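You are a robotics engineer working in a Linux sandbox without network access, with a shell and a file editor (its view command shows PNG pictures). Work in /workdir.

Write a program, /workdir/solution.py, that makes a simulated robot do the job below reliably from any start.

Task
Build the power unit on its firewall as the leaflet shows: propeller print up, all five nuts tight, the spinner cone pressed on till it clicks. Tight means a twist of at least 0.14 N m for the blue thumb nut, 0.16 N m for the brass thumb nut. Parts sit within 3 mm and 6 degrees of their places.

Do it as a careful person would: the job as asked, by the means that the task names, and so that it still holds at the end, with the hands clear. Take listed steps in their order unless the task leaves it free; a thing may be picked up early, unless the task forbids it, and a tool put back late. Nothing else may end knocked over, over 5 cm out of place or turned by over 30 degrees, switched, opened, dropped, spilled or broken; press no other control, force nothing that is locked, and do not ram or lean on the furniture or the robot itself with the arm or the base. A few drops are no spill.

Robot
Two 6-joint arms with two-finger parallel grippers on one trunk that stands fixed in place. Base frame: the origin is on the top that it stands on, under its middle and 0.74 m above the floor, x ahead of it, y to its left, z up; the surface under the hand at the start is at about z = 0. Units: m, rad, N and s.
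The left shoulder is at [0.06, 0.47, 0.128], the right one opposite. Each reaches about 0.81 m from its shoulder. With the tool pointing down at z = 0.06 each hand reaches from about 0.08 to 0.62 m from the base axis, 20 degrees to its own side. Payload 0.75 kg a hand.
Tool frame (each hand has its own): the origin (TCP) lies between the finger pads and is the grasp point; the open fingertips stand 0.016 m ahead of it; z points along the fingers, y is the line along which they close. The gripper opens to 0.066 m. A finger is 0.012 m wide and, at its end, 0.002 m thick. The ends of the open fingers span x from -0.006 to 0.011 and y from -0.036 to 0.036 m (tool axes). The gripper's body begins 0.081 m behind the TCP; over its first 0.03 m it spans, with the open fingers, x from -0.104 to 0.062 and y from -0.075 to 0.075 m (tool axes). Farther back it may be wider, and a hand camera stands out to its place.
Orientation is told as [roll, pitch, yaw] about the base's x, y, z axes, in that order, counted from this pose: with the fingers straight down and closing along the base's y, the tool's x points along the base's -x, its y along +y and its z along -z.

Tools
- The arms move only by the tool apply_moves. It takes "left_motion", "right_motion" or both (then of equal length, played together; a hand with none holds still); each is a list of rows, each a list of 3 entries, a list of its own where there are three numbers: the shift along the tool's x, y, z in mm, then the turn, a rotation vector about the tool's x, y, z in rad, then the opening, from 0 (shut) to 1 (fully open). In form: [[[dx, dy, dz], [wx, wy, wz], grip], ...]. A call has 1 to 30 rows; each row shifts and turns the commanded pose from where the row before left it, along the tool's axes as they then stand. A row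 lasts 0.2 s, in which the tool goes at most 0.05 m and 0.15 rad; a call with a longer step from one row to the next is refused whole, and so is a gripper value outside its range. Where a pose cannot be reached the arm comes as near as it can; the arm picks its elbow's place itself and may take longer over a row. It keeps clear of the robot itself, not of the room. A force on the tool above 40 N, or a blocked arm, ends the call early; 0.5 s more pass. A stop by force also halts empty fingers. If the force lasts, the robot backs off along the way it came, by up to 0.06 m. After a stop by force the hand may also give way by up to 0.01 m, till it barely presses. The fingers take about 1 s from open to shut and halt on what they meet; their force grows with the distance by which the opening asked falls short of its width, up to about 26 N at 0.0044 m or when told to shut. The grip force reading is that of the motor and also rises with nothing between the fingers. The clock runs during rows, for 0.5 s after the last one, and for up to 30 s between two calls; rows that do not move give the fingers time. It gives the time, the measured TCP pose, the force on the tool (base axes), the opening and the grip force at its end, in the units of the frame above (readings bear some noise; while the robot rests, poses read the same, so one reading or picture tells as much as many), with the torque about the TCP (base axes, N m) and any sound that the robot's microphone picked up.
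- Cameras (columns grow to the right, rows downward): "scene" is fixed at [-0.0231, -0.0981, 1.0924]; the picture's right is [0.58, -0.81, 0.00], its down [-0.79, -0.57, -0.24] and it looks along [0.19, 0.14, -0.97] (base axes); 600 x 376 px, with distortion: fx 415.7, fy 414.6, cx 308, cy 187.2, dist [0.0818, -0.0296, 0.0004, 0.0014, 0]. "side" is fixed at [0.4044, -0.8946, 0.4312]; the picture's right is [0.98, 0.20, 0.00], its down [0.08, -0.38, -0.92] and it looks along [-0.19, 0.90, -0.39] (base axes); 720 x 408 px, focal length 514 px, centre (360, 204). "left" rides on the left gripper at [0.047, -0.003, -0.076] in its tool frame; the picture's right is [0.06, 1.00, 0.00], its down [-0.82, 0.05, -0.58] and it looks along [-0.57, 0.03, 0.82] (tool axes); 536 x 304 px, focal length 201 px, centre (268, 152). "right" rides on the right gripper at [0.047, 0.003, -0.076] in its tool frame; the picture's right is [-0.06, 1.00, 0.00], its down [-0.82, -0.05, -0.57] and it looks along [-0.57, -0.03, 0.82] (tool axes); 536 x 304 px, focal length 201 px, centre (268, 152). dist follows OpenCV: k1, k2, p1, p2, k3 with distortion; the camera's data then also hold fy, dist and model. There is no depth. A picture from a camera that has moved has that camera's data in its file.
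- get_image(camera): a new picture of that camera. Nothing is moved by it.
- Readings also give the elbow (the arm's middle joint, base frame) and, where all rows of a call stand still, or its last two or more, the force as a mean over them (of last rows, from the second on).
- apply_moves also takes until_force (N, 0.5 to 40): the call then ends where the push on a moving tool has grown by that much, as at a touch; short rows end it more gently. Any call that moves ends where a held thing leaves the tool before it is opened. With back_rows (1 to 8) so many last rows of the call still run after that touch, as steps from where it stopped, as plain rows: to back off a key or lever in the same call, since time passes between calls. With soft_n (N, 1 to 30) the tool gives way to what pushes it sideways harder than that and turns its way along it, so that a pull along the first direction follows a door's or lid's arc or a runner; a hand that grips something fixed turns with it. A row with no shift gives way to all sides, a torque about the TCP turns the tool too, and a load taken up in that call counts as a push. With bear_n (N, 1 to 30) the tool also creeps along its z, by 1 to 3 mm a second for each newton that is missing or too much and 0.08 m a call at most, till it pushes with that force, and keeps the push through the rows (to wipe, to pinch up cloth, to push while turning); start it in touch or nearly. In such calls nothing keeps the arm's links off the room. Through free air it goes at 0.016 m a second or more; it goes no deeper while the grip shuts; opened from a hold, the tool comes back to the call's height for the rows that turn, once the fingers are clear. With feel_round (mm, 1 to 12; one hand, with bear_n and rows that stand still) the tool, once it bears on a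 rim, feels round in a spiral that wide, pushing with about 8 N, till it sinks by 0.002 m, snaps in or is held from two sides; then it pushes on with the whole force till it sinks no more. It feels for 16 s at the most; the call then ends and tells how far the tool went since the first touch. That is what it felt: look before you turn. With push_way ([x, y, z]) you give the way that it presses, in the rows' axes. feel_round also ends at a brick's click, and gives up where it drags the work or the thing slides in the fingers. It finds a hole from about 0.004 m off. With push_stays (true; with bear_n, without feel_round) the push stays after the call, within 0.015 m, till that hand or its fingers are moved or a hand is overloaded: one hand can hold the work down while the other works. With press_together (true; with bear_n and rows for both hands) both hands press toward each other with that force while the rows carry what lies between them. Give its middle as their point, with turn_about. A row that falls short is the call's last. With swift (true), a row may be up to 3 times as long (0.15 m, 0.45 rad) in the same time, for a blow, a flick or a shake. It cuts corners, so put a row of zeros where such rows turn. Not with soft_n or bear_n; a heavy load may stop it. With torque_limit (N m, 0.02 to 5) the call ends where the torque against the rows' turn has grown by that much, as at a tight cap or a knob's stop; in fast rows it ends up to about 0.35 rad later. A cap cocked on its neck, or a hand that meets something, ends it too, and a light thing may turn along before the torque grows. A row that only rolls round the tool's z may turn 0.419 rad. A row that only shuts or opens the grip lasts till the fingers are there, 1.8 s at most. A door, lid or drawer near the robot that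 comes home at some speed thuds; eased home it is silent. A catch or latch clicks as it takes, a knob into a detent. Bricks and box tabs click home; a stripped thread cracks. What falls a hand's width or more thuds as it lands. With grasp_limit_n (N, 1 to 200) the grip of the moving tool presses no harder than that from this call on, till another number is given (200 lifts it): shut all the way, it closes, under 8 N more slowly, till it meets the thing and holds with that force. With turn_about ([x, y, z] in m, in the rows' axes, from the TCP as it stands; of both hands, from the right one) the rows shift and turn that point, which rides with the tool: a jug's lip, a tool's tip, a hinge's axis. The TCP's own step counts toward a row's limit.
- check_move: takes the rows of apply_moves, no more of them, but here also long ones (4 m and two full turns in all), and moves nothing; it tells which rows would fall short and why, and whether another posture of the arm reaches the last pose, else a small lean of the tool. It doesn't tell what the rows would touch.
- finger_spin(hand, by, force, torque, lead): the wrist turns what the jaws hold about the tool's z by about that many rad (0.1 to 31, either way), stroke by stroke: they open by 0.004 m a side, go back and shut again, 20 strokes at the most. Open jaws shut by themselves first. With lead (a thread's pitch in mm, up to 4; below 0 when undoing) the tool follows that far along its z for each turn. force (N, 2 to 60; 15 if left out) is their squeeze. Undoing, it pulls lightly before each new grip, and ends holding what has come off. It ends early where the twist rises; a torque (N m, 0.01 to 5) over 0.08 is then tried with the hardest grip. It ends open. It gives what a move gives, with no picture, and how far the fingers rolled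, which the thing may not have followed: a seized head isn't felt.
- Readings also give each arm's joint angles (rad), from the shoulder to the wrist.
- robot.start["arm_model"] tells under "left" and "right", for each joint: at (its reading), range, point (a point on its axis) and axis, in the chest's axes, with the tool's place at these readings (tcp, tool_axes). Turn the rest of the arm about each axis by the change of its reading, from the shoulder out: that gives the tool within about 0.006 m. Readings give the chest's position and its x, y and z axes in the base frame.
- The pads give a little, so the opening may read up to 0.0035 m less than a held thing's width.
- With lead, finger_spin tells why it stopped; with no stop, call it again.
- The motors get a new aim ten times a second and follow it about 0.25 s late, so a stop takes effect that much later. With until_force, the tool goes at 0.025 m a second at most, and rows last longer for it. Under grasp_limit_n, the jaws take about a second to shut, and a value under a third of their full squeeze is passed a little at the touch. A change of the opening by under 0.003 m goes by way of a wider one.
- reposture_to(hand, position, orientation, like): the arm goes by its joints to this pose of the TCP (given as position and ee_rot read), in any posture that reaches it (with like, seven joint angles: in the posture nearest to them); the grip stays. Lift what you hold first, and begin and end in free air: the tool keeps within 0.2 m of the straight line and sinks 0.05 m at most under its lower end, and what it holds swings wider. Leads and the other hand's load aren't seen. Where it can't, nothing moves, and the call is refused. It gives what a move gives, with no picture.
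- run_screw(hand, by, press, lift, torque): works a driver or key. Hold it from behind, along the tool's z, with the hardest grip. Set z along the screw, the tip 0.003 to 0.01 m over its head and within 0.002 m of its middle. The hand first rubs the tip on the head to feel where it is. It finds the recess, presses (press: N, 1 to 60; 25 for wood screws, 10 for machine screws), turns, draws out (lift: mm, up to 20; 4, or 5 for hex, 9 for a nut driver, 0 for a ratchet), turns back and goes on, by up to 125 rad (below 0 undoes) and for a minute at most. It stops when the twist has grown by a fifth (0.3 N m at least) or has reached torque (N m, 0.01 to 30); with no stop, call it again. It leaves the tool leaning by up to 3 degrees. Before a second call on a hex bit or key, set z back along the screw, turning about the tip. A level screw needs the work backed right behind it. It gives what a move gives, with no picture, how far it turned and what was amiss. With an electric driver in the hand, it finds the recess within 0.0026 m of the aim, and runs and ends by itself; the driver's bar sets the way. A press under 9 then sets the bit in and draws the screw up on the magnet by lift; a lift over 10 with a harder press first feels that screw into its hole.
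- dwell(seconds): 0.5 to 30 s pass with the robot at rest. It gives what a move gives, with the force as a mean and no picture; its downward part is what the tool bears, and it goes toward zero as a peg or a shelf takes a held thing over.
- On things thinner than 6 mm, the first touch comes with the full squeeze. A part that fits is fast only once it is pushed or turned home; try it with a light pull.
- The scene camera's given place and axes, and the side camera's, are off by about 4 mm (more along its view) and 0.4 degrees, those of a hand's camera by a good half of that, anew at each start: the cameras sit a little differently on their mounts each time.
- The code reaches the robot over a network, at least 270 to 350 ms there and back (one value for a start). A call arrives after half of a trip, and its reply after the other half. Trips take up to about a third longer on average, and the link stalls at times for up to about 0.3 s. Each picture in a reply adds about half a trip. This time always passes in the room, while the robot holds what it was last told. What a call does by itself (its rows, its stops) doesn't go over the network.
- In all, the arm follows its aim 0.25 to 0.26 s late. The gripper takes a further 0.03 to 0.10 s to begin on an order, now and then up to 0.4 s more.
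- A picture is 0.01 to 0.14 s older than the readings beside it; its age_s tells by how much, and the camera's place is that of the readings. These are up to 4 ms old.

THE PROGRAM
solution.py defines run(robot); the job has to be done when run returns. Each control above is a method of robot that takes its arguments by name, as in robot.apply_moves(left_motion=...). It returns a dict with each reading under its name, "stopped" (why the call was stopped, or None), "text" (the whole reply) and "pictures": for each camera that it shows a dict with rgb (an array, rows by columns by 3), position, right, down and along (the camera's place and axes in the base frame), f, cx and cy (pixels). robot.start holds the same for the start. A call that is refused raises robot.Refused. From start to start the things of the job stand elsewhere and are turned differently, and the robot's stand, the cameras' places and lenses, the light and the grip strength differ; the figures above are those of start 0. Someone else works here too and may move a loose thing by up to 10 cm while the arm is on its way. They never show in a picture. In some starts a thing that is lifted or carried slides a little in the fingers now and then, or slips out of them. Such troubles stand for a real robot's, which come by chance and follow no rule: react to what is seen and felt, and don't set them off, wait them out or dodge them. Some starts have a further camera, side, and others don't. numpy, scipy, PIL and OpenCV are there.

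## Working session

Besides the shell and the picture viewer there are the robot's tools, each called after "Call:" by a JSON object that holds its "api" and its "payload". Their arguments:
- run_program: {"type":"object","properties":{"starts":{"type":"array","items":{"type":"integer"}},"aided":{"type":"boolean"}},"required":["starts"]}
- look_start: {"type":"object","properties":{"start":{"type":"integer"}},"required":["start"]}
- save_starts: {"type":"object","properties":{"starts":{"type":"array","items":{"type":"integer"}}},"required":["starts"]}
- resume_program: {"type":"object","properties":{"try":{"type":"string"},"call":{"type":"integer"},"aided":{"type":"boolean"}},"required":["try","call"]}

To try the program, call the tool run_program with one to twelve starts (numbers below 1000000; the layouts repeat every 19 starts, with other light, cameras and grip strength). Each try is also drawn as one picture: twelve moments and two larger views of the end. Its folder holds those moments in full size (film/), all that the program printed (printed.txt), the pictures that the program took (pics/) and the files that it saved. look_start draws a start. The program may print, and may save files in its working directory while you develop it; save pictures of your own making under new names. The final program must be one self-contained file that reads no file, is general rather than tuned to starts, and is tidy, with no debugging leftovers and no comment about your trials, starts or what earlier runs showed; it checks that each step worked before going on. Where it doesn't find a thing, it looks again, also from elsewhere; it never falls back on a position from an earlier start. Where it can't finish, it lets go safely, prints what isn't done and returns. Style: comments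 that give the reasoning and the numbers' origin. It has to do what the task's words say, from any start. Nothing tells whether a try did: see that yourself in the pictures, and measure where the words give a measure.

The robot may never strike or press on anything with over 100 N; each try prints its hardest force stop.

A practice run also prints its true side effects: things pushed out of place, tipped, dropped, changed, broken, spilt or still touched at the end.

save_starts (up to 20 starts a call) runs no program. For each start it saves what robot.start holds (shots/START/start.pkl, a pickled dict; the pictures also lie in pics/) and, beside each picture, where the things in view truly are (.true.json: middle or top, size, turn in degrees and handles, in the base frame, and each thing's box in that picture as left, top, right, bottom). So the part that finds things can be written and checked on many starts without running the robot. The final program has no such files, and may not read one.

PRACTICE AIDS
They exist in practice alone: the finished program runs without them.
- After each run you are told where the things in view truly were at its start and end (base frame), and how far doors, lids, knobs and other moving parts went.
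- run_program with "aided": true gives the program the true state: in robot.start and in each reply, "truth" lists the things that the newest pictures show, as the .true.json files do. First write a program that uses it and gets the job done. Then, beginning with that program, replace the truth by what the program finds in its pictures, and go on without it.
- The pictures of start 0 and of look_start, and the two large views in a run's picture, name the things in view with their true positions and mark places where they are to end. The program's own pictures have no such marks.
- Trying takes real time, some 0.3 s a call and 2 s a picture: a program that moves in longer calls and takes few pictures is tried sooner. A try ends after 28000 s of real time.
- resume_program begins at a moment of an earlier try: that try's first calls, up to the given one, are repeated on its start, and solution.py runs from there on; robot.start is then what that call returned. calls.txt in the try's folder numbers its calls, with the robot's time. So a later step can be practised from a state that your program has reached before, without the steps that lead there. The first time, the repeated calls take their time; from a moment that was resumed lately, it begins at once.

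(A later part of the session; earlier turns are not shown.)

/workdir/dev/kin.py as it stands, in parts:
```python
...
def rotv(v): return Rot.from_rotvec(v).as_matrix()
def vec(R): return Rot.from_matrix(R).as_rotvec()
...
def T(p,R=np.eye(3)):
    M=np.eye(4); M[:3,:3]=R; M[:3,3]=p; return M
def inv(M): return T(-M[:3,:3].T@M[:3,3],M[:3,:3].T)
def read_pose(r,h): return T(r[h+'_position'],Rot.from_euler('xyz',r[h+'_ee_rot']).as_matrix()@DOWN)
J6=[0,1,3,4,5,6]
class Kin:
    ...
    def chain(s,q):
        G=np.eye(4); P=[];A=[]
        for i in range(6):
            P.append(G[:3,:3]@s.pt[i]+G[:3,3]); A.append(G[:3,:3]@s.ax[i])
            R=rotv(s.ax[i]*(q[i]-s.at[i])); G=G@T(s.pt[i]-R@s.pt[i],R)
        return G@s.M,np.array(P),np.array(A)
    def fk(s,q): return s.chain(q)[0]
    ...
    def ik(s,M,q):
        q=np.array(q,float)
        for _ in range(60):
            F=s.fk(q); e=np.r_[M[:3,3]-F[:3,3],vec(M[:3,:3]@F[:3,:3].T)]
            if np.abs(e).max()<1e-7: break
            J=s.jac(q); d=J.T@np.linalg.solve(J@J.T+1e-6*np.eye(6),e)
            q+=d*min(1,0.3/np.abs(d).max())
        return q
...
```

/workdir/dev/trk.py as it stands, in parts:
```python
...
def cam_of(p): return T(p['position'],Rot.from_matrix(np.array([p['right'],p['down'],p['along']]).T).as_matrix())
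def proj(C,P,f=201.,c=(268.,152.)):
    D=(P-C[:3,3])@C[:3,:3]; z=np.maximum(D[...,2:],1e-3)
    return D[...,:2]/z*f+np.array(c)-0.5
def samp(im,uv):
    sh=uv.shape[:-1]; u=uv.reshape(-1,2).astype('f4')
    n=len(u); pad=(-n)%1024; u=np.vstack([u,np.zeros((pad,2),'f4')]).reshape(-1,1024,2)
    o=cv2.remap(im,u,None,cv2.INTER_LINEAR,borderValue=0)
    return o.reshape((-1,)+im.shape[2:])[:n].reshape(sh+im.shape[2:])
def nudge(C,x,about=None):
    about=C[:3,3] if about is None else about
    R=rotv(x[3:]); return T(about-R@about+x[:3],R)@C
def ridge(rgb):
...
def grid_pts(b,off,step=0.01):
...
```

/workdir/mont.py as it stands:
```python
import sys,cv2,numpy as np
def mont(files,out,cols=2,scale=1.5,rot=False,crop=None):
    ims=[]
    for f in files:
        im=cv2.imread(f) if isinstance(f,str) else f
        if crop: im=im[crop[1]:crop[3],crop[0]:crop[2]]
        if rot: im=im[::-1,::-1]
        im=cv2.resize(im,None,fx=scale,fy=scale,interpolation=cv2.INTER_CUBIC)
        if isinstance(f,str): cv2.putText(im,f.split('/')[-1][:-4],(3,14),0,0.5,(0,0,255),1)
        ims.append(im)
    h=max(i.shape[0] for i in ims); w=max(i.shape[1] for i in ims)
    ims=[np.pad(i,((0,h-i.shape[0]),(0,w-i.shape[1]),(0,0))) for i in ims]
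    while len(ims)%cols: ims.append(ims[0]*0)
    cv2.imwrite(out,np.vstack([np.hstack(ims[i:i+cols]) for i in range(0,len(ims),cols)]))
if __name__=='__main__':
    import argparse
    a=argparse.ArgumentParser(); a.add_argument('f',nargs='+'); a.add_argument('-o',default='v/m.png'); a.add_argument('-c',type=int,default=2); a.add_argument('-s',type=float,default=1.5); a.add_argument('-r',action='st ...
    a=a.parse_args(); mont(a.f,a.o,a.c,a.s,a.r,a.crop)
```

View /workdir/v/m.png

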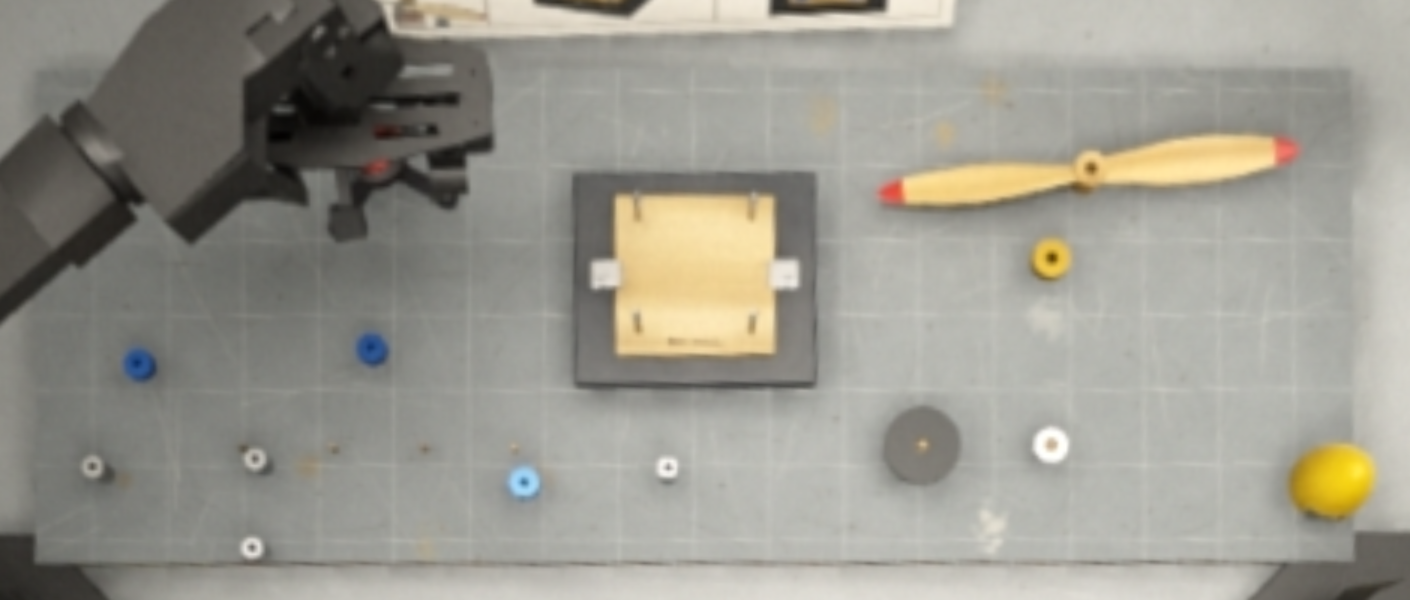

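```bash
cd /workdir; cat >> dev/trk.py <<'EOF'
def rect_pts(c,hx,hy,z,step=0.005,skip=0):
    P=[];D=[]
    for sg in (1,-1):
        for y in np.arange(-hy+.004,hy-.003,step): P.append((c[0]+sg*hx,c[1]+y,z)); D.append((0,sg,0))
        for x in np.arange(-hx+.004,hx-.003,step):
            if abs(x)>=skip: P.append((c[0]+x,c[1]+sg*hy,z)); D.append((-sg,0,0))
    return np.array(P),np.array(D,float)
def normals(C,P,D):
    uv=proj(C,P); t=proj(C,P+D*1e-3)-uv; L=np.linalg.norm(t,axis=1)[:,None]; t/=L+1e-9
    return uv,t,np.c_[t[:,1],-t[:,0]]
def inside(uv,m=3): return (uv[:,0]>m)&(uv[:,0]<535-m)&(uv[:,1]>m)&(uv[:,1]<303-m)
def peak(prof,s):
    i=prof[:,1:-1].argmax(1)+1; k=np.arange(len(i)); a,b,c=prof[k,i-1],prof[k,i],prof[k,i+1]
    d=np.clip(0.5*(a-c)/np.minimum(a-2*b+c,-1e-9),-.5,.5)
    return s[i]+d*(s[1]-s[0]),b*((b>=a)&(b>=c))
def ridge_meas(C,r,ok,P,D,w):
    uv,t,n=normals(C,P,D); k=inside(uv)&(((P-C[:3,3])@C[:3,2])>0.03)&(np.linalg.norm(P-C[:3,3],axis=1)<0.55)
    k[k]=ok[uv[k,1].astype(int),uv[k,0].astype(int)]>0
    P,uv,t,n=P[k],uv[k],t[k],n[k]
    s=np.arange(-w-.5,w+.51,.5)
    prof=samp(r,uv[:,None,None]+s[None,:,None,None]*n[:,None,None]+np.arange(-4,5.)[None,None,:,None]*t[:,None,None]).mean(2)
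    d,v=peak(prof,s); k=v>0.008
    return P[k],n[k],(uv+d[:,None]*n)[k],np.minimum(v[k]/0.03,1)
def step_meas(C,g,P,D,w,thr):
    uv,t,n=normals(C,P,D); k=inside(uv,w+2)
    P,uv,t,n=P[k],uv[k],t[k],n[k]
    if not len(P): return P,n,uv,np.zeros(0)
    s=np.arange(-w-1,w+1.01,.5)
    prof=samp(g,uv[:,None,None]+s[None,:,None,None]*n[:,None,None]+np.arange(-2,3.)[None,None,:,None]*t[:,None,None]).mean(2)
    d,v=peak(prof[:,:-2]-prof[:,2:],s[1:-1]); k=v>thr
    return P[k],n[k],(uv+d[:,None]*n)[k],np.ones(k.sum())
def solve(C,meas,C0,sig,scale):
    P,n,uv,w=[np.concatenate(a) for a in zip(*meas)]
    for it in range(4):
        f=lambda C:((proj(C,P)-uv)*n).sum(1)
        e=f(C); J=np.array([(f(nudge(C,d*1e-5))-e)/1e-5 for d in np.eye(6)]).T
        W=w/(1+(e/scale)**2)**2/0.5**2
        x0=np.r_[C[:3,3]-C0[:3,3],vec(C[:3,:3]@C0[:3,:3].T)]
        H=J.T@(J*W[:,None])+np.diag(1/sig**2)
        C=nudge(C,-np.linalg.solve(H,J.T@(W*e)+x0/sig**2))
    e=f(C)
    return C,np.linalg.inv(H),e,w
def coarse(C,r,P,about,rng=7):
    rb=cv2.GaussianBlur(np.maximum(r,0),(0,0),1.3); rb-=cv2.blur(rb,(15,15)); rb*=(r!=0)
    uv=proj(C,P); P=P[inside(uv,-30)&(np.linalg.norm(P-C[:3,3],axis=1)<0.5)][::2]
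    a=np.radians(np.arange(-rng,rng+.1,.8)); W=np.stack(np.meshgrid(a,a,a[::2]),-1).reshape(-1,3)
    R=Rot.from_rotvec(W).as_matrix()
    pos=about+R@(C[:3,3]-about); ax=R@C[:3,:3]
    D=(P[None]-pos[:,None])@ax; uv=D[...,:2]/np.maximum(D[...,2:],1e-3)*201+np.array([267.5,151.5])
    sc=samp(rb,uv).sum(1); out=[]
    for _ in range(6):
        i=sc.argmax(); out.append(nudge(C,np.r_[0,0,0,W[i]],about)); sc[np.linalg.norm(W-W[i],axis=1)<0.04]=-9
    return out
def wood(rgb):
    f=rgb.astype('f4'); return cv2.GaussianBlur((f[...,0]+f[...,1])/2-f[...,2],(0,0),0.6)
EOF
cat > dev/a5.py <<'EOF'
import sys; sys.path.insert(0,'/workdir/dev'); sys.path.insert(0,'/workdir')
from trk import *
import pickle
from mont import mont
np.set_printoptions(precision=1,suppress=True,linewidth=200)
out={}
for s in (0,3,8,11):
    log=pickle.load(open(f'runs/003_start{s}/log.pkl','rb')); st=log[0][1]
    b=np.array([t for t in st['truth'] if 'board' in t['name']][0]['centre'])
    P,D=grid_pts(b,(0,0)); ims=[]; res=[]
    for l in log[1:]:
        if l[0]=='move': last=l[2]; continue
        h,p=l[1:]; C0=cam_of(p); M=read_pose(last,h); r,ok=ridge(p['rgb'])
        best=None
        for C in coarse(C0,r,P,M[:3,3]):
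            for w in (5,4,3,2,1.5):
                C,cov,e,ww=solve(C,[ridge_meas(C,r,ok,P,D,w)],C0,np.r_[[.015]*3,[.1]*3],max(w/2,.7))
            sc=(ww*np.exp(-e**2/2/.5**2)).sum()
            if best is None or sc>best[0]: best=sc,C,cov,e,ww
        sc,C,cov,e,ww=best
        Mt=C@inv(C0)@M
        if s==0: print(s,h,(M[:3,3]*1000).round(),'sc %.0f/%.0f'%(sc,ww.sum()),'dp',(Mt[:3,3]-M[:3,3])*1000,'dr',np.degrees(vec(Mt[:3,:3]@M[:3,:3].T)),'tool',np.degrees(vec(M[:3,:3].T@Mt[:3,:3])),'sd',np.sqrt(np.diag(cov))[:3]*1000)
        res.append((h,last,p,C,cov,sc,ww.sum()))
    out[s]=(st,res)
pickle.dump(out,open('dev/cal.pkl','wb'))
EOF
time python3 dev/a5.py | sort -s -k2,2
```

```text
0 left [301. 248. 218.] sc 159/177 dp [ 4.3 -5.4  1.6] dr [ 1.1 -3.1  0.6] tool [-1.1 -3.1 -0.6] sd [0.8 0.4 0.4]
0 left [300. 250. 137.] sc 143/152 dp [ 4.  -6.1  1.4] dr [ 0.9 -2.9 -0.3] tool [-0.9 -2.9  0.3] sd [0.3 0.4 0.2]
0 left [301. 250. 134.] sc 220/233 dp [ 3.6 -7.8  1.8] dr [ 1.  -2.9 -0.3] tool [-2.7 -1.3  0.3] sd [0.2 0.2 0.1]
0 left [300. 249. 134.] sc 224/247 dp [ 2.9 -8.5  1.6] dr [ 1.  -2.8 -0.3] tool [-2.8  1.   0.4] sd [0.3 0.1 0.1]
0 left [300. 250. 133.] sc 238/251 dp [ 1.7 -8.2  1.5] dr [ 1.1 -2.9 -0.3] tool [-1.3  2.8  0.3] sd [0.2 0.1 0.1]
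0 left [300. 250. 133.] sc 226/237 dp [ 4.1 -7.6  1.8] dr [ 0.9 -2.9 -0.3] tool [-2.7 -1.4  0.3] sd [0.2 0.2 0.1]
0 left [300. 250. 132.] sc 192/203 dp [ 3.3 -5.8  1.7] dr [ 1.  -3.  -0.3] tool [ 1.4 -2.8  0.3] sd [0.2 0.2 0.1]
0 left [202. 347. 130.] sc 178/194 dp [ 5.3 -5.2  2.7] dr [ 1.1 -3.  -0.1] tool [-1.1 -3.   0.2] sd [0.2 0.2 0.2]
0 left [195. 204. 130.] sc 231/245 dp [ 3.5 -9.6  2. ] dr [-0.4 -3.  -0.4] tool [ 0.4 -3.   0.4] sd [0.2 0.2 0.1]
0 left [150. 184. 130.] sc 183/198 dp [  2.6 -11.8   2.3] dr [-0.9 -2.9 -0.3] tool [-0.7 -2.9  0.3] sd [0.2 0.2 0.3]
0 left [446. 350. 130.] sc 122/128 dp [ 2.2 -5.   1.1] dr [ 2.5 -2.2 -0.1] tool [-3.2  1.   0.1] sd [0.4 0.3 0.3]
0 left [418. 221. 131.] sc 167/181 dp [ 1.6 -7.6  0.8] dr [ 1.6 -2.8  0. ] tool [-2.8  1.6 -0. ] sd [0.2 0.2 0.2]
0 left [331. 379. 128.] sc 195/210 dp [ 3.6 -3.8  1.9] dr [ 2.4 -2.2 -0.4] tool [-3.1  1.   0.4] sd [0.2 0.2 0.2]
0 left [299. 302. 181.] sc 242/261 dp [ 3.4 -2.4 -3.3] dr [ 2.6 -2.7  0.1] tool [-2.4 -2.7 -1.2] sd [0.3 0.3 0.1]
0 left [300. 299. 180.] sc 152/162 dp [ 4.1 -6.7  5.2] dr [ 0.6 -3.  -0.1] tool [-0.6 -3.   0.3] sd [0.5 0.4 0.4]
0 left [298. 301. 181.] sc 116/126 dp [ 5.2 -7.4  3. ] dr [ 0.8 -3.6 -0.2] tool [-0.8 -3.5 -1. ] sd [0.6 0.6 0.3]
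0 left [301. 299. 179.] sc 165/180 dp [ 2.5 -2.  -1.1] dr [ 2.3 -1.9  0.3] tool [-2.3 -1.8  0.4] sd [0.5 0.3 0.3]
0 left [298. 303. 302.] sc 187/203 dp [ 3.2 -3.1 -1.8] dr [ 2.1 -2.7  1.5] tool [-1.7 -2.7 -2. ] sd [1.3 0.6 0.4]
0 left [327.  22. 202.] sc 205/225 dp [ 0.7 -8.   0.5] dr [ 0.  -3.1  1.5] tool [-0.  -3.1 -1.5] sd [0.5 0.2 0.2]
0 left [308.  20. 127.] sc 134/142 dp [ 0.7 -8.9  0.8] dr [-0.  -3.2  0.6] tool [ 0.  -3.2 -0.7] sd [0.3 0.2 0.1]
0 left [324.  20. 121.] sc 78/86 dp [0.2 2.  0.7] dr [ 0.  -3.2  0.6] tool [-2.5 -2.  -0.6] sd [0.5 1.  0.2]
0 left [298.  21.  96.] sc 166/184 dp [ -0.4 -11.    0.8] dr [-0.1 -3.1  0.3] tool [-3.1 -0.1 -0.3] sd [0.3 0.1 0.1]
0 left [323.  30. 129.] sc 114/121 dp [-1.4 12.2 -2. ] dr [ 0.4 -3.4  1.6] tool [-2.4 -1.7 -2.4] sd [0.3 0.3 0.1]
0 left [307. 171. 134.] sc 196/208 dp [ 2.5 -9.2  1.6] dr [ 0.5 -2.9 -0.1] tool [-2.7 -1.3  0.3] sd [0.2 0.2 0.1]
0 right [ 300. -249.  217.] sc 203/220 dp [ 4.6 -4.6 -7.3] dr [-1.4  0.7 -3.3] tool [1.4 0.7 3.3] sd [0.6 0.4 0.3]
0 right [ 300. -250.  138.] sc 165/181 dp [ 4.7 -5.  -7. ] dr [-1.3  0.8 -3.2] tool [1.3 0.8 3.2] sd [0.3 0.3 0.1]
0 right [ 300. -250.  135.] sc 233/256 dp [ 3.8 -2.7 -7. ] dr [-1.3  0.6 -3.2] tool [0.6 1.3 3.2] sd [0.2 0.1 0.1]
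0 right [ 300. -250.  134.] sc 236/288 dp [ 1.9 -0.7 -6.9] dr [-1.2  0.4 -3.2] tool [-0.4  1.3  3.2] sd [0.2 0.1 0.1]
0 right [ 300. -250.  134.] sc 271/298 dp [-0.6 -1.7 -7. ] dr [-1.   0.4 -3.2] tool [-1.   0.5  3.2] sd [0.2 0.1 0.1]
0 right [ 300. -250.  133.] sc 233/259 dp [ 3.9 -2.6 -7.1] dr [-1.3  0.6 -3.2] tool [0.6 1.3 3.2] sd [0.2 0.1 0.1]
0 right [ 300. -250.  133.] sc 201/223 dp [ 3.  -7.  -6.7] dr [-1.2  0.9 -3.2] tool [ 1.4 -0.2  3.2] sd [0.2 0.2 0.1]
0 right [ 201. -349.  129.] sc 189/208 dp [ 4.7 -4.8 -7.4] dr [-1.3  0.8 -3.2] tool [1.3 0.8 3.2] sd [0.2 0.2 0.2]
0 right [ 198. -202.  131.] sc 226/253 dp [ 6.1 -6.  -6.7] dr [-1.4  0.4 -3.2] tool [1.4 0.4 3.2] sd [0.2 0.2 0.1]
0 right [ 150. -182.  132.] sc 217/237 dp [ 6.9 -4.5 -6.8] dr [-1.4 -0.  -3.2] tool [1.2 0.7 3.2] sd [0.2 0.2 0.2]
0 right [ 448. -350.  130.] sc 116/130 dp [ 1.7  0.3 -7.1] dr [-1.1  0.9 -3.3] tool [-0.2  1.4  3.3] sd [0.3 0.2 0.3]
0 right [ 418. -222.  132.] sc 177/202 dp [ 1.4 -0.6 -6.8] dr [-1.2  0.5 -3.3] tool [-0.5  1.2  3.3] sd [0.2 0.2 0.2]
0 right [ 330. -380.  127.] sc 233/256 dp [ 1.9 -0.  -7. ] dr [-1.1  0.8 -3.2] tool [-0.2  1.3  3.2] sd [0.2 0.1 0.1]
0 right [ 298. -302.  182.] sc 241/266 dp [ 0.9 -3.9 -6.5] dr [-2.6  1.  -2.7] tool [1.3 0.9 3.5] sd [0.3 0.2 0.1]
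0 right [ 300. -300.  178.] sc 160/174 dp [ 6.  -4.9 -6.9] dr [-0.5  0.7 -3.4] tool [1.3 0.7 3.1] sd [0.4 0.3 0.3]
0 right [ 298. -302.  182.] sc 151/166 dp [ 5.1 -6.7 -5.1] dr [-1.4 -0.4 -3.4] tool [1.4 0.7 3.3] sd [0.5 0.6 0.2]
0 right [ 301. -299.  178.] sc 199/220 dp [ 3.  -1.5 -8.1] dr [-1.1  2.1 -2.7] tool [1.  1.1 3.3] sd [0.4 0.2 0.2]
0 right [ 299. -302.  301.] sc 225/240 dp [ 2.5 -3.2 -7.3] dr [-2.2  0.9 -3.1] tool [1.3 0.9 3.6] sd [0.9 0.4 0.3]
0 right [325. -41. 203.] sc 250/264 dp [ 5.5 -5.9 -6.5] dr [-1.4  0.4 -3.4] tool [1.4 0.4 3.4] sd [0.5 0.2 0.2]
0 right [306. -41. 126.] sc 175/185 dp [ 5.9 -6.1 -6.1] dr [-1.4  0.3 -3.3] tool [1.4 0.4 3.3] sd [0.3 0.2 0.1]
0 right [326. -40. 124.] sc 197/206 dp [ 5.  -3.  -6.4] dr [-1.4  0.2 -3.3] tool [0.8 1.2 3.3] sd [0.2 0.1 0.1]
0 right [297. -40.  97.] sc 210/219 dp [ 3.3 -2.4 -6.1] dr [-1.3 -0.1 -3.3] tool [0.  1.3 3.3] sd [0.2 0.1 0.1]
0 right [327. -49. 134.] sc 230/239 dp [ 3.8 -4.1 -5.8] dr [-2.1 -0.6 -3.1] tool [0.7 1.2 3.5] sd [0.2 0.1 0.1]
0 right [ 300. -171.  136.] sc 248/273 dp [ 4.4 -3.  -6.7] dr [-1.4  0.4 -3.2] tool [0.6 1.3 3.2] sd [0.2 0.1 0.1]
real	0m21.412s
user	0m21.192s
sys	0m0.765s
```

```bash
cd /workdir; cat > dev/a6.py <<'EOF'
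import sys; sys.path.insert(0,'/workdir/dev'); sys.path.insert(0,'/workdir')
from trk import *
import pickle
from scipy.optimize import least_squares
np.set_printoptions(precision=2,suppress=True,linewidth=200)
out=pickle.load(open('dev/cal.pkl','rb'))
for s,(st,res) in out.items():
  for h in ('left','right'):
    K=Kin(st,h); R=[r for r in res if r[0]==h]
    Q=[K.ik(read_pose(r[1],h),np.array(r[1][h+'_joint angles'])[J6]) for r in R]
    X=[inv(read_pose(r[1],h))@cam_of(r[2]) for r in R]
    def grav(q):
        M,P,A=K.chain(q); pts=[(P[2]+P[1])/2,(P[2]+P[4])/2,P[5]]; m=[.8,.9,.9]; first=[1,2,5]
        return np.array([sum(m[k]*A[j]@np.cross(pts[k]-P[j],[0,0,-9.8]) for k in range(3) if j<=first[k]) for j in range(6)])
    G=[grav(q) for q in Q]
    def model(x,i):
        q=Q[i]+x[:6]+np.r_[0,x[18],x[19],0,0,0]*G[i]
        B=T(x[6:9],rotv(x[9:12])); B=T(K.pt[0])@B@T(-K.pt[0])
        return B@K.fk(q)@X[i]@T(x[12:15],rotv(x[15:18]))
    sig=np.r_[[.05]*6,[.005]*3,[.01]*3,[.003]*3,[.005]*3,.003,.003]
    def err(x):
        E=[]
        for i,r in enumerate(R):
            C=model(x,i); a=r[3]@inv(X[i]); b=C@inv(X[i])
            E.append(np.r_[(a[:3,3]-b[:3,3])*1000,np.degrees(vec(a[:3,:3]@b[:3,:3].T))])
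        return np.array(E)
    f=lambda x:np.r_[(err(x)/np.r_[[.5]*3,[.12]*3]).ravel(),x/sig]
    x=least_squares(f,np.zeros(20),loss='cauchy',f_scale=2,x_scale=sig).x
    E=err(x)
    print(s,h,'off',np.degrees(x[:6]),'base',x[6:9]*1000,np.degrees(x[9:12]),'cam',x[12:15]*1000,np.degrees(x[15:18]),'k',x[18:]*1000,'\n    med',np.median(abs(E),0),'max',abs(E).max(0))
    if s==0:
        for i in range(len(R)): print('      ',Q[i],E[i])
EOF
time python3 dev/a6.py
```

```text
0 left off [ 0.81 -0.23 -0.82 -3.12 -0.92  1.57] base [-6.89 -5.33 -2.32] [ 0.21  0.43 -0.03] cam [ 0.24  1.96 -0.1 ] [ 0.01 -0.06 -0.07] k [0.24 0.07] 
    med [0.14 0.22 0.12 0.02 0.03 0.02] max [ 0.49 22.18  0.45  0.08  0.13  0.04]
       [ 0.74 -0.09  1.71  0.    1.53  0.74] [ 0.17  0.   -0.11 -0.02  0.05  0.  ]
       [ 0.74 -0.07  1.96  0.    1.23  0.74] [-0.08  0.35 -0.27 -0.05  0.05 -0.02]
       [ 0.74 -0.07  1.97  0.    1.23 -0.05] [-0.25 -0.2   0.2  -0.    0.01 -0.03]
       [ 0.74 -0.07  1.97  0.    1.23 -0.83] [ 0.05 -0.19  0.08 -0.01  0.05 -0.03]
       [ 0.74 -0.06  1.97  0.    1.23 -1.61] [ 0.01 -0.23  0.05 -0.01  0.03 -0.03]
       [ 0.74 -0.06  1.97  0.    1.23 -0.05] [ 0.27  0.12  0.18 -0.03  0.01 -0.01]
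       [ 0.74 -0.06  1.97  0.    1.23  1.52] [-0.24 -0.27  0.08  0.01  0.01 -0.01]
       [ 0.71 -0.54  2.4   0.    1.27  0.71] [-0.18 -0.68  0.13  0.02 -0.04  0.03]
       [ 1.11 -0.14  2.07 -0.    1.22  1.1 ] [ 0.06  0.04 -0.2  -0.06 -0.   -0.02]
       [ 1.27 -0.14  2.06 -0.01  1.21  0.75] [ 0.08 -0.01 -0.2   0.02 -0.03  0.  ]
       [ 0.3   0.19  1.65  0.01  1.3  -0.75] [-0.49 -0.27  0.24  0.03 -0.05 -0.03]
       [ 0.61  0.29  1.5   0.    1.35 -0.96] [-0.2   0.18  0.14 -0.01 -0.   -0.03]
       [ 0.32 -0.17  2.11  0.01  1.22 -0.74] [ 0.11 -0.18  0.41  0.08  0.02 -0.01]
       [0.48 0.04 1.75 0.2  1.74 0.47] [ 0.04  0.11 -0.11  0.03  0.01 -0.02]
       [ 0.73 -0.32  2.09 -0.18  1.19  0.78] [ 0.08 -0.13  0.12 -0.02 -0.03 -0.01]
       [ 0.78 -0.06  1.84 -0.24  1.61  0.8 ] [-0.1  -0.22 -0.04 -0.01 -0.05  0.01]
       [ 0.4  -0.29  2.08  0.35  1.24  0.3 ] [ 0.28 -0.27 -0.03  0.04  0.13 -0.01]
       [ 0.52 -0.07  1.42  0.15  2.    0.56] [ 0.14  0.36 -0.45 -0.04 -0.01  0.01]
       [1.03 0.66 0.67 0.   1.82 1.03] [ 0.3   0.23 -0.15 -0.01  0.05  0.02]
       [1.07 0.6  1.02 0.   1.55 1.06] [-0.14  0.34 -0.04  0.01  0.01  0.04]
       [ 1.04  0.62  1.01 -0.    1.52  0.17] [-0.19 12.45 -0.17 -0.03 -0.08  0.02]
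       [ 1.09  0.59  1.14 -0.01  1.44 -0.48] [ 0.16  0.57 -0.03 -0.03 -0.04  0.02]
       [1.02 0.99 0.32 0.04 2.14 0.09] [ 0.08 22.18  0.06  0.   -0.02  0.03]
       [ 0.87  0.11  1.75  0.01  1.24 -0.07] [-0.08  0.16  0.05 -0.02  0.    0.  ]
0 right off [ 0.1  -0.36  0.26 -0.42  1.05  3.43] base [ 4.39 -0.42 -0.67] [-0.16  0.2   0.  ] cam [ 0.12 -0.48  6.49] [ 0.11 -0.21 -0.1 ] k [-0.09  0.15] 
    med [0.07 0.16 0.07 0.01 0.02 0.01] max [0.35 0.72 0.36 0.09 0.12 0.04]
       [ 0.74 -0.1   1.73  0.    1.53  0.75] [ 0.01  0.44 -0.27 -0.05 -0.02  0.01]
       [ 0.74 -0.08  1.97 -0.    1.23  0.74] [ 0.22  0.03  0.02  0.03  0.06 -0.  ]
       [ 0.74 -0.07  1.97  0.01  1.23 -0.05] [-0.12 -0.15  0.07  0.   -0.01  0.  ]
       [ 0.74 -0.07  1.97  0.    1.22 -0.83] [ 0.03  0.48  0.21 -0.05 -0.01  0.02]
       [ 0.74 -0.07  1.97  0.    1.22 -1.61] [-0.11  0.06  0.07  0.02 -0.03 -0.  ]
       [ 0.74 -0.07  1.97  0.    1.22 -0.06] [-0.05 -0.08 -0.01  0.   -0.    0.02]
       [ 0.74 -0.07  1.97  0.    1.22  1.52] [-0.08  0.03  0.34 -0.01  0.01 -0.02]
       [ 0.71 -0.54  2.4   0.    1.27  0.7 ] [ 0.23  0.29  0.02 -0.   -0.01 -0.  ]
       [ 1.1  -0.14  2.06 -0.    1.22  1.1 ] [ 0.   -0.04  0.27  0.   -0.02 -0.  ]
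       [ 1.27 -0.13  2.05 -0.01  1.22  0.75] [-0.   -0.03 -0.03  0.02 -0.09 -0.  ]
       [ 0.3   0.19  1.65  0.01  1.29 -0.75] [-0.19  0.26 -0.36 -0.01  0.04 -0.01]
       [ 0.6   0.29  1.51  0.01  1.34 -0.97] [ 0.03 -0.03 -0.07  0.   -0.02 -0.02]
       [ 0.31 -0.18  2.11  0.01  1.22 -0.75] [ 0.12  0.29 -0.   -0.01 -0.02  0.02]
       [0.48 0.03 1.75 0.21 1.74 0.47] [-0.21  0.1  -0.05 -0.04 -0.01 -0.01]
       [ 0.73 -0.32  2.09 -0.18  1.19  0.78] [-0.06  0.15 -0.07  0.02  0.02  0.04]
       [ 0.78 -0.07  1.84 -0.24  1.6   0.8 ] [0.19 0.14 0.05 0.   0.12 0.  ]
       [ 0.4  -0.29  2.08  0.34  1.24  0.3 ] [ 0.15 -0.15 -0.07  0.05 -0.03 -0.02]
       [ 0.52 -0.07  1.42  0.15  1.99  0.56] [-0.03  0.72 -0.34 -0.09 -0.01 -0.01]
       [1.02 0.55 0.86 0.   1.73 1.01] [-0.35 -0.67 -0.1   0.03 -0.02 -0.01]
       [1.05 0.52 1.15 0.   1.49 1.05] [ 0.12 -0.54  0.11  0.04  0.02  0.01]
       [ 1.02  0.54  1.13 -0.    1.46  0.14] [ 0.04 -0.33 -0.02  0.01 -0.02 -0.02]
       [ 1.07  0.53  1.24 -0.01  1.4  -0.5 ] [ 0.05 -0.48  0.2   0.   -0.02 -0.01]
       [0.99 0.87 0.55 0.04 2.06 0.12] [-0.02 -0.38 -0.22  0.03  0.03 -0.02]
       [ 0.9   0.12  1.73 -0.    1.29  0.02] [ 0.04 -0.17  0.19  0.01  0.01  0.02]
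3 left off [ 0.81  0.09 -0.32 -2.46  1.1   1.93] base [ 2.67 -2.55 -1.42] [ 0.14 -0.15 -0.03] cam [-2.09 -0.35 -3.28] [ 0.02 -0.05 -0.04] k [0.19 0.11] 
    med [0.13 0.2  0.1  0.02 0.02 0.02] max [1.09 1.89 0.5  0.14 0.15 0.11]
3 right off [0.05 0.31 0.05 0.06 1.02 4.49] base [ 4.92 -0.97 -1.  ] [-0.15 -0.48  0.  ] cam [-1.7   0.06 -2.06] [ 0.12 -0.19 -0.07] k [0.01 0.45] 
    med [0.13 0.15 0.09 0.02 0.03 0.02] max [0.24 0.62 0.36 0.09 0.1  0.03]
8 left off [ 0.65 -0.21 -0.79 -2.09  1.33  3.16] base [ 0.47 -2.42 -2.01] [ 0.14  0.44 -0.03] cam [-1.37 -0.4  -2.28] [ 0.09 -0.08 -0.07] k [ 0.11 -0.05] 
    med [0.08 0.21 0.12 0.02 0.02 0.02] max [0.54 1.16 0.38 0.11 0.07 0.06]
8 right off [ 0.28  0.59  0.01 -0.75 -1.26 -2.95] base [-3.86  0.47 -1.09] [-0.06 -0.7   0.01] cam [-1.47 -1.96  4.81] [-0.27  0.07  0.03] k [0.06 0.11] 
    med [0.13 0.22 0.11 0.03 0.03 0.01] max [0.48 0.73 0.52 0.08 0.1  0.04]
11 left off [ 0.55 -0.35 -0.08 -1.89  0.79 -0.01] base [ 2.07 -2.38 -1.  ] [ 0.2   0.25 -0.02] cam [-1.02 -0.72  1.51] [0.08 0.01 0.01] k [0.03 0.36] 
    med [0.12 0.09 0.14 0.03 0.02 0.02] max [0.41 0.43 0.34 0.17 0.08 0.07]
11 right off [-0.57 -0.31 -0.66  2.07  3.85 -2.28] base [ 9.37 -1.6  -2.86] [ 0.1   0.57 -0.02] cam [-1.14 -2.21 -2.33] [0.1  0.04 0.02] k [ 0.07 -0.72] 
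    med [0.16 0.26 0.16 0.04 0.03 0.03] max [0.61 1.72 1.24 0.2  0.1  0.08]
real	0m10.742s
user	0m10.800s
sys	0m0.104s
```

```bash
cd /workdir; cat > dev/a7.py <<'EOF'
exec(open('dev/a6.py').read().split("    E=err(x)")[0]+"    keep[(s,h)]=(x,X[0]@T(x[12:15],rotv(x[15:18])),[(r[2]['rgb'],model(x,i),r[1]) for i,r in enumerate(R)])\n",globals().update(keep={}) or globals())
pickle.dump(keep,open('dev/cal2.pkl','wb'))
EOF
python3 dev/a7.py; cat > dev/a8.py <<'EOF'
import sys; sys.path.insert(0,'/workdir/dev'); sys.path.insert(0,'/workdir')
from trk import *
import pickle
from mont import mont
keep=pickle.load(open('dev/cal2.pkl','rb'))
ims=[]
for (s,h),(x,X,L) in keep.items():
    im=np.median([l[0] for l in L],0).astype('u1')
    im=(255*(im/255)**0.5).astype('u1')[:,:,::-1]
    S=5; big=cv2.resize(im,None,fx=S,fy=S,interpolation=cv2.INTER_CUBIC)
    for sg in (1,-1):
        P=np.array([[.006,sg*.033,.016],[-.006,sg*.033,.016],[-.006,sg*.033,-.03],[.006,sg*.033,0],[0,sg*.033,0]])
        for u in proj(X,P): cv2.circle(big,tuple(((u+.5)*S).round().astype(int)),2,(0,0,255),-1)
    ims.append(np.hstack([big[95*S:165*S,175*S:220*S],big[95*S:165*S,320*S:365*S]]))
mont(ims,'v/m.png',4,1)
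EOF
python3 dev/a8.py
```

```text
(no output)
```

View /workdir/v/m.png

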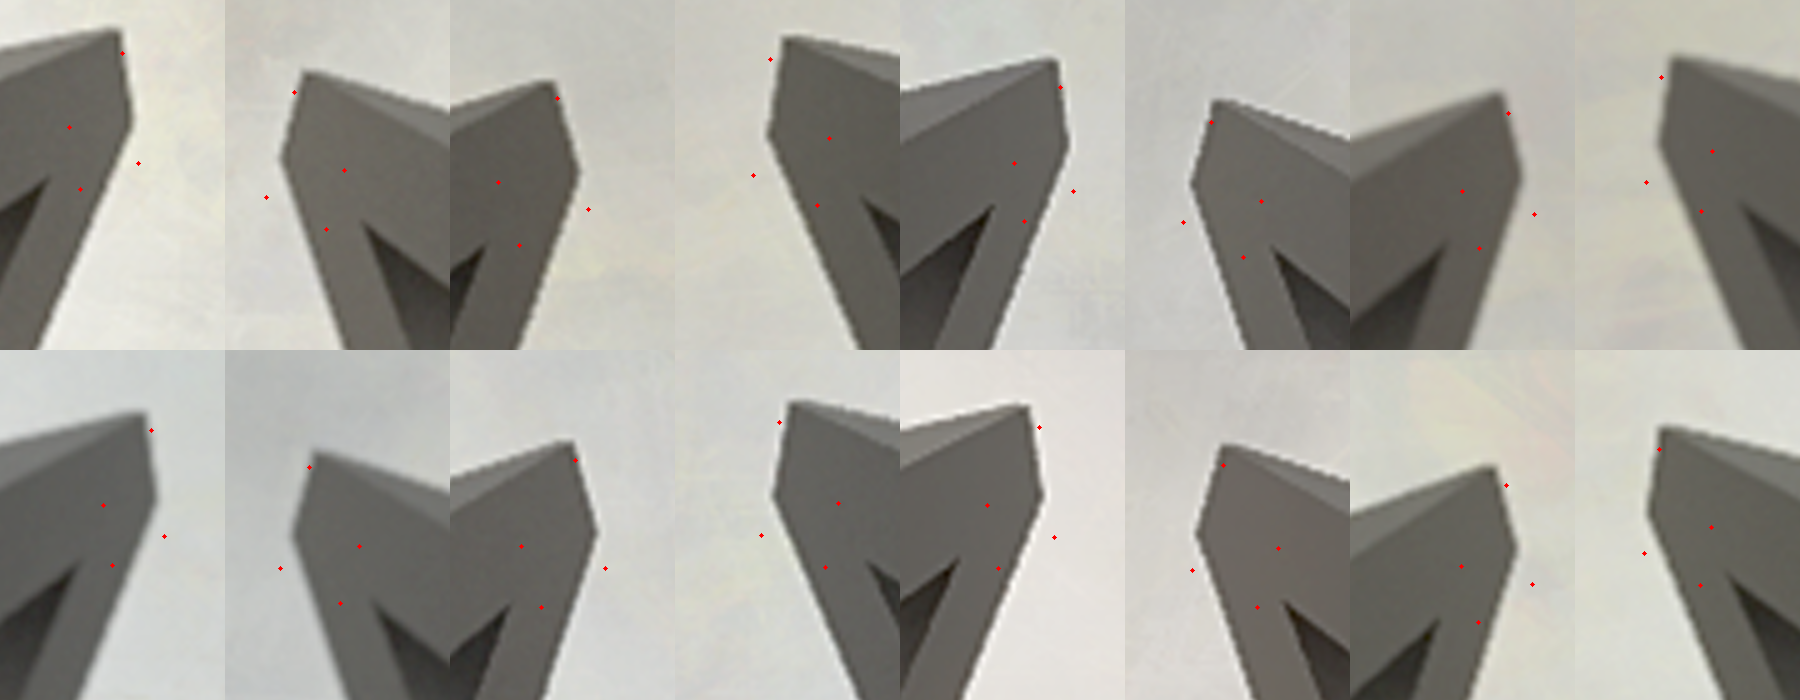

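```bash
cd /workdir; cat > dev/a9.py <<'EOF'
import sys; sys.path.insert(0,'/workdir/dev')
from kin import *
import pickle
np.set_printoptions(precision=2,suppress=True,linewidth=200)
for s,h in ((0,'right'),(3,'right'),(8,'right'),(11,'left')):
    log=pickle.load(open(f'runs/003_start{s}/log.pkl','rb'))
    st=log[0][1]; K=Kin(st,h); E=[];TA=[];DQ=[];qp=None;W=[]
    for l in log:
        if l[0]!='move': continue
        r=l[2]; q=K.ik(read_pose(r,h),np.array(r[h+'_joint angles'])[J6]); qc=K.ik(l[1][h],q)
        M,P,A=K.chain(q); F=np.array(r[h+'_force'])
        TA.append(np.r_[[A[j]@np.cross(P[4]-P[j],F) for j in range(3)],A[3:]@r[h+'_torque']]); E.append((qc-q)*1000); DQ.append((q-(q if qp is None else qp))*1000); qp=q
    E,TA,DQ=np.array(E),np.array(TA),np.array(DQ)
    out=[]
    for j in range(6):
        a=np.polyfit(TA[:,j],E[:,j],1); out.append('%.2f,%.1f(%.1f)'%(a[0],a[1],np.std(E[:,j]-np.polyval(a,TA[:,j]))))
    print(s,h,out)
    k=np.arange(len(E))>32
    print('  up',np.array([np.median(E[k&(DQ[:,j]>2),j]) for j in range(6)]),'dn',np.array([np.median(E[k&(DQ[:,j]<-2),j]) for j in range(6)]))
    if s==0:
        for i in list(range(0,12))+list(range(38,50)): print(E[i].round(),DQ[i].round(),TA[i])
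EOF
python3 dev/a9.py 2>/dev/null
cat > dev/a10.py <<'EOF'
import sys; sys.path.insert(0,'/workdir/dev'); sys.path.insert(0,'/workdir')
from trk import *
import pickle
from scipy.optimize import least_squares
from mont import mont
keep=pickle.load(open('dev/cal2.pkl','rb'))
ctr={0:(.327,-.01),3:(.327,-.01),8:(.327,-.01),11:(.327,.04)}
def fit(h,z,feat,thr,hy=None,skip=0.013):
    x=np.array([0,0,h,hy or h,z])
    for w in (4,2):
        obs=[]
        for (s,hh),(_,X,L) in keep.items():
            for im,C,r in L[18:23]:
                P,D=rect_pts(np.array(ctr[s])+x[:2],x[2],x[3],x[4],skip=skip)
                m=step_meas(C,feat(im),P,D,w,thr); obs.append((C,np.array(ctr[s]),x.copy())+m)
        def f(y):
            E=[]
            for C,c,x0,P,n,uv,_ in obs:
                Q=P.copy(); Q[:,:2]=(P[:,:2]-c-x0[:2])*y[2:4]/x0[2:4]+c+y[:2]; Q[:,2]=y[4]
                E.append(((proj(C,Q)-uv)*n).sum(1))
            return np.concatenate(E)
        x=least_squares(f,x,loss='cauchy',f_scale=.4).x
    print((x*1000).round(2),len(f(x)),np.median(abs(f(x))))
fit(.052,.03,wood,15)
fit(.07,.024,lambda im:-cv2.GaussianBlur(im.astype('f4').mean(2),(0,0),.6),15,.08,0)
EOF
python3 dev/a10.py
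```

```text
0 right ['-2.44,0.5(3.0)', '-12.42,5.8(4.4)', '-5.95,-5.6(3.5)', '1.71,-0.2(3.8)', '-18.09,4.4(2.5)', '-76.21,1.7(4.7)']
  up [ 1.95 20.73  1.     nan  7.73  3.12] dn [ -3.21 -19.35 -15.77    nan   0.5   -3.26]
[-3. -9. -0.  0. -3. -6.] [0. 0. 0. 0. 0. 0.] [-0.03  1.69 -1.2  -0.03  0.26 -0.01]
[-0. 21.  3.  1. -3. -3.] [  -2.   27.  240.   -0. -301.   -2.] [-0.34 -1.04 -1.33 -0.05  0.24 -0.  ]
[ 3. 15.  1. -5.  3.  3.] [  -3.    6.    3.    5.   -6. -792.] [ 0.26 -0.85 -0.95 -0.02  0.22  0.  ]
[ 3. 15. -2. -5.  6.  4.] [   0.   -0.    3.   -1.   -3. -786.] [ 0.2  -0.62 -0.4   0.02  0.12  0.02]
[ 3. 14. -2. -5.  4.  0.] [   0.    1.    0.    0.    1. -781.] [ 0.08 -0.36 -0.53  0.02  0.08  0.06]
[ 2. 13. -4. -4.  6. 14.] [   0.    1.    1.    0.   -1. 1556.] [ 0.43 -0.7   0.25 -0.06 -0.03 -0.01]
[ 1. 12. -3. -3.  5.  3.] [   1.    1.    0.   -0.    0. 1581.] [ 0.02 -0.59 -0.42  0.04 -0.03  0.01]
[ 2.  2. -3. -4. 10.  4.] [ -35. -474.  432.    1.   47. -819.] [ 0.09  1.24 -0.97  0.02 -0.24  0.06]
[ -4.  15. -13.   2.   4.  -5.] [ 390.  403. -347.   -7.  -54.  392.] [-0.13 -0.94  1.3   0.05 -0.04 -0.01]
[-1. 10. -6.  7. -1. -8.] [ 174.    3.   -5.   -5.    6. -344.] [-0.21 -0.35  0.44  0.04  0.11  0.02]
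[  3.  11. -15.  -9.   8.   3.] [ -975.   327.  -400.    15.    72. -1505.] [ 0.32 -0.73  1.38 -0.07 -0.23 -0.02]
[  5.  15. -16.  -7.   8.   5.] [ 306.   94. -141.   -1.   45. -217.] [-0.04 -0.89  1.47  0.01 -0.22  0.03]
[ -4.  19. -14.   2.   9.  -5.] [ -6.  10. -14.   0.   5.  -6.] [ 0.04 -0.95  1.43  0.06 -0.25  0.03]
[-0. 14. -7.  2.  7. -1.] [-0.  0. -1.  0.  1. -0.] [-0.07 -0.6   0.29  0.   -0.01  0.05]
[ 3. 10. -2.  2.  6.  3.] [ 1. -0.  1. -0. -1.  1.] [-0.34  0.02 -0.69 -0.01  0.07 -0.02]
[ 2.  5. -3.  2.  4.  3.] [ 4.  1.  6. -0.  0.  3.] [-0.   -0.33 -1.26  0.01  0.23 -0.03]
[ 3.  2. -1.  2.  4.  3.] [ 4. -1.  4. -0. -1.  4.] [-0.29  0.44 -1.11  0.    0.24 -0.02]
[ 1. -3.  3.  2.  2.  1.] [ 6.  1.  1. -0.  1.  6.] [-0.19  0.65 -1.1   0.03  0.11 -0.04]
[  3. -10.   1.   2.   2.   4.] [ 5. -1. 13.  0. -3.  5.] [-0.14  1.32 -0.51 -0.04  0.02 -0.06]
[  5. -18.   3.   2.   1.   8.] [ 7. -0.  9.  0. -1.  5.] [-0.25  2.02 -1.17 -0.05  0.22 -0.03]
[  3. -20.   4.   2.  -0.   4.] [10. -6.  9.  0. -1. 12.] [-0.22  1.96 -1.16 -0.01  0.16 -0.02]
[ -2. -10.  -9.   2.   5.  -2.] [-3. -2.  3. -0. -3. -2.] [ 0.17  1.27  0.24 -0.01  0.    0.05]
[  1.  -5. -15.   2.   6.   1.] [-0.  0. -1. -0.  1. -0.] [ 0.13  0.76  0.36 -0.01  0.09 -0.02]
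[  2.   1. -19.   2.   7.   3.] [ 2. -1. -2. -0.  1.  1.] [-0.41  0.96  1.3  -0.05 -0.02 -0.04]
3 right ['-4.59,2.6(3.5)', '-10.28,2.4(5.8)', '-6.13,-2.8(5.7)', '-10.93,-2.6(2.8)', '-17.65,1.5(5.2)', '-59.58,3.0(4.8)']
  up [ 4.86 14.14  1.91 -3.91  6.87  5.56] dn [  0.31 -16.32 -10.76  -1.13  -0.12   1.93]
8 right ['-3.53,-3.8(3.0)', '-11.33,-4.7(5.4)', '-7.44,-4.8(6.6)', '-10.11,14.0(2.9)', '-17.94,3.1(5.3)', '-54.98,-5.5(4.1)']
  up [-1.63  7.37 -0.15   nan  8.24 -3.85] dn [ -5.77 -24.39 -15.88  16.65   0.84  -9.01]
11 left ['-7.10,-0.7(3.1)', '-12.91,-2.8(4.5)', '-5.67,0.3(4.7)', '2.36,5.4(3.2)', '-15.91,-0.3(4.0)', '-66.52,-2.8(4.9)']
  up [ 2.65  8.99  7.38   nan  4.24 -0.9 ] dn [ -4.01 -24.16  -9.52    nan  -4.99  -7.02]
[ 0.  0. 52. 52. 30.] 0 nan
[-0.75 -0.5  67.99 77.99 25.31] 674 0.2192381028367033
numpy/_core/fromnumeric.py:3860: RuntimeWarning: Mean of empty slice.
  return _methods._mean(a, axis=axis, dtype=dtype,
numpy/_core/_methods.py:144: RuntimeWarning: invalid value encountered in scalar divide
  ret = ret.dtype.type(ret / rcount)
```

```bash
cd /workdir; cat > dev/a11.py <<'EOF'
import sys; sys.path.insert(0,'/workdir/dev'); sys.path.insert(0,'/workdir')
from trk import *
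import pickle
from mont import mont
keep=pickle.load(open('dev/cal2.pkl','rb'))
ims=[]
for key,i in (((3,'left'),19),((3,'left'),21),((0,'left'),20),((0,'left'),22)):
    im,C,r=keep[key][2][i]; S=2
    big=cv2.resize(im[:,:,::-1],None,fx=S,fy=S,interpolation=cv2.INTER_CUBIC)
    c=np.array([.327,-.01])
    P=np.vstack([rect_pts(c,.052,.052,.03)[0],rect_pts(c,.07,.08,.026)[0],grid_pts(c-[.02,0],(0,0))[0]]+[[[c[0]+a,c[1]+b,z] for z in (.03,.075)] for a in (.038,-.038) for b in (.038,-.038)])
    for u in proj(C,P): cv2.circle(big,tuple(((u+.5)*S).round().astype(int)),1,(0,0,255),-1)
    ims.append(big[:460,200:900])
mont(ims,'v/m.png',2,1)
EOF
python3 dev/a11.py
```

```text
(no output)
```

View /workdir/v/m.png

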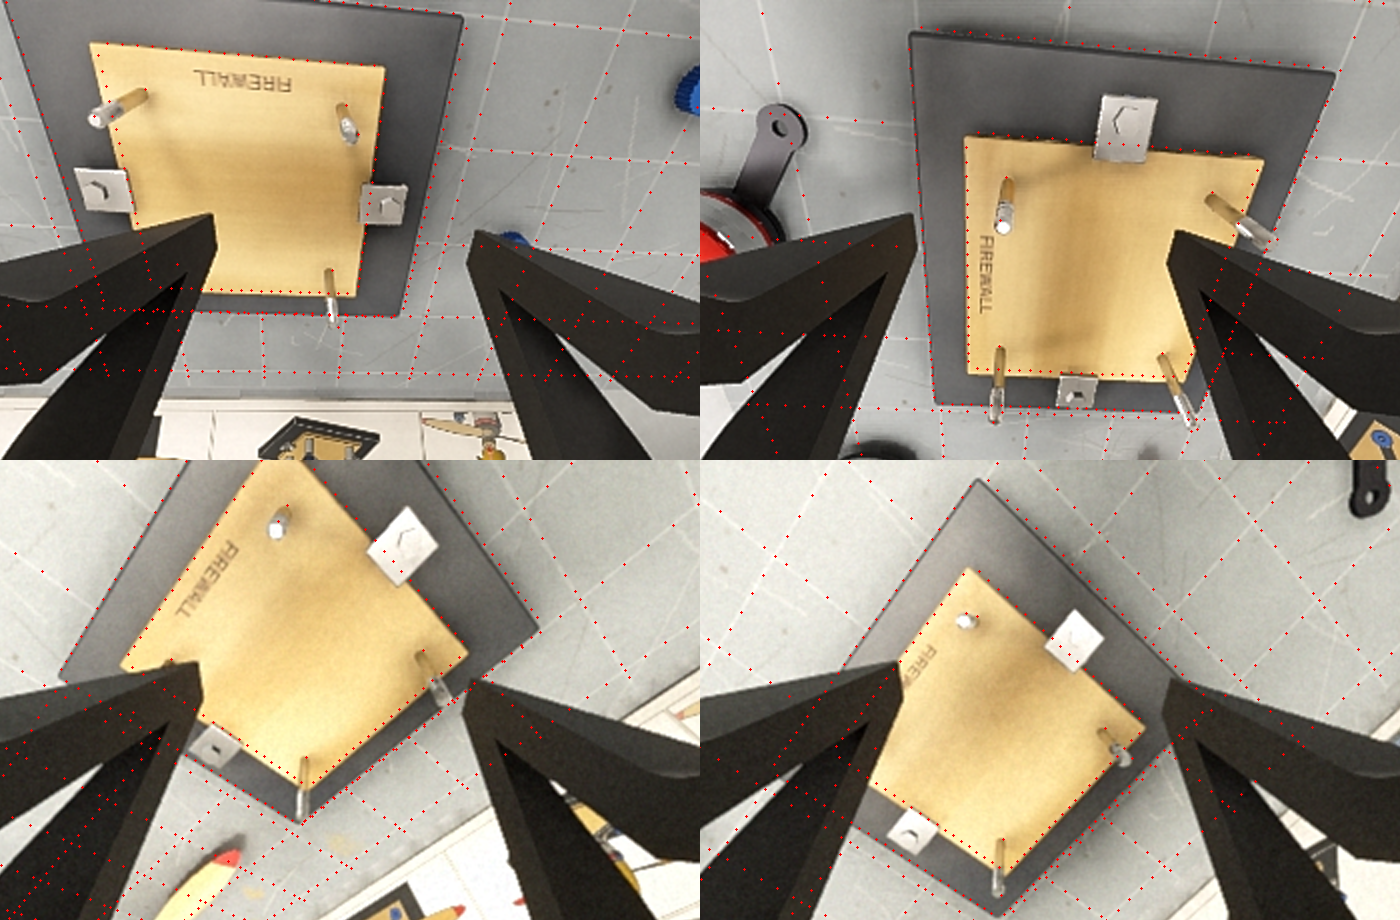

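```bash
cd /workdir; sed -i 's/return uv,t,np.c_\[t\[:,1\],-t\[:,0\]\]/return uv,t,np.c_[-t[:,1],t[:,0]]/' dev/trk.py; sed -i 's/^fit(.07,.024/fit(.052,.03,lambda im:cv2.GaussianBlur(im[...,0].astype("f4"),(0,0),.6),15)\nfit(.07,.024/' dev/a10.py; python3 dev/a10.py
```

```text
[-0.19 -0.56 52.   51.97 34.05] 2080 0.2607303779210529
[-0.2  -0.6  51.67 51.64 34.32] 2164 0.25074381640661153
[-0.27 -0.51 69.4  79.4  27.36] 3060 0.22316566503102997
```

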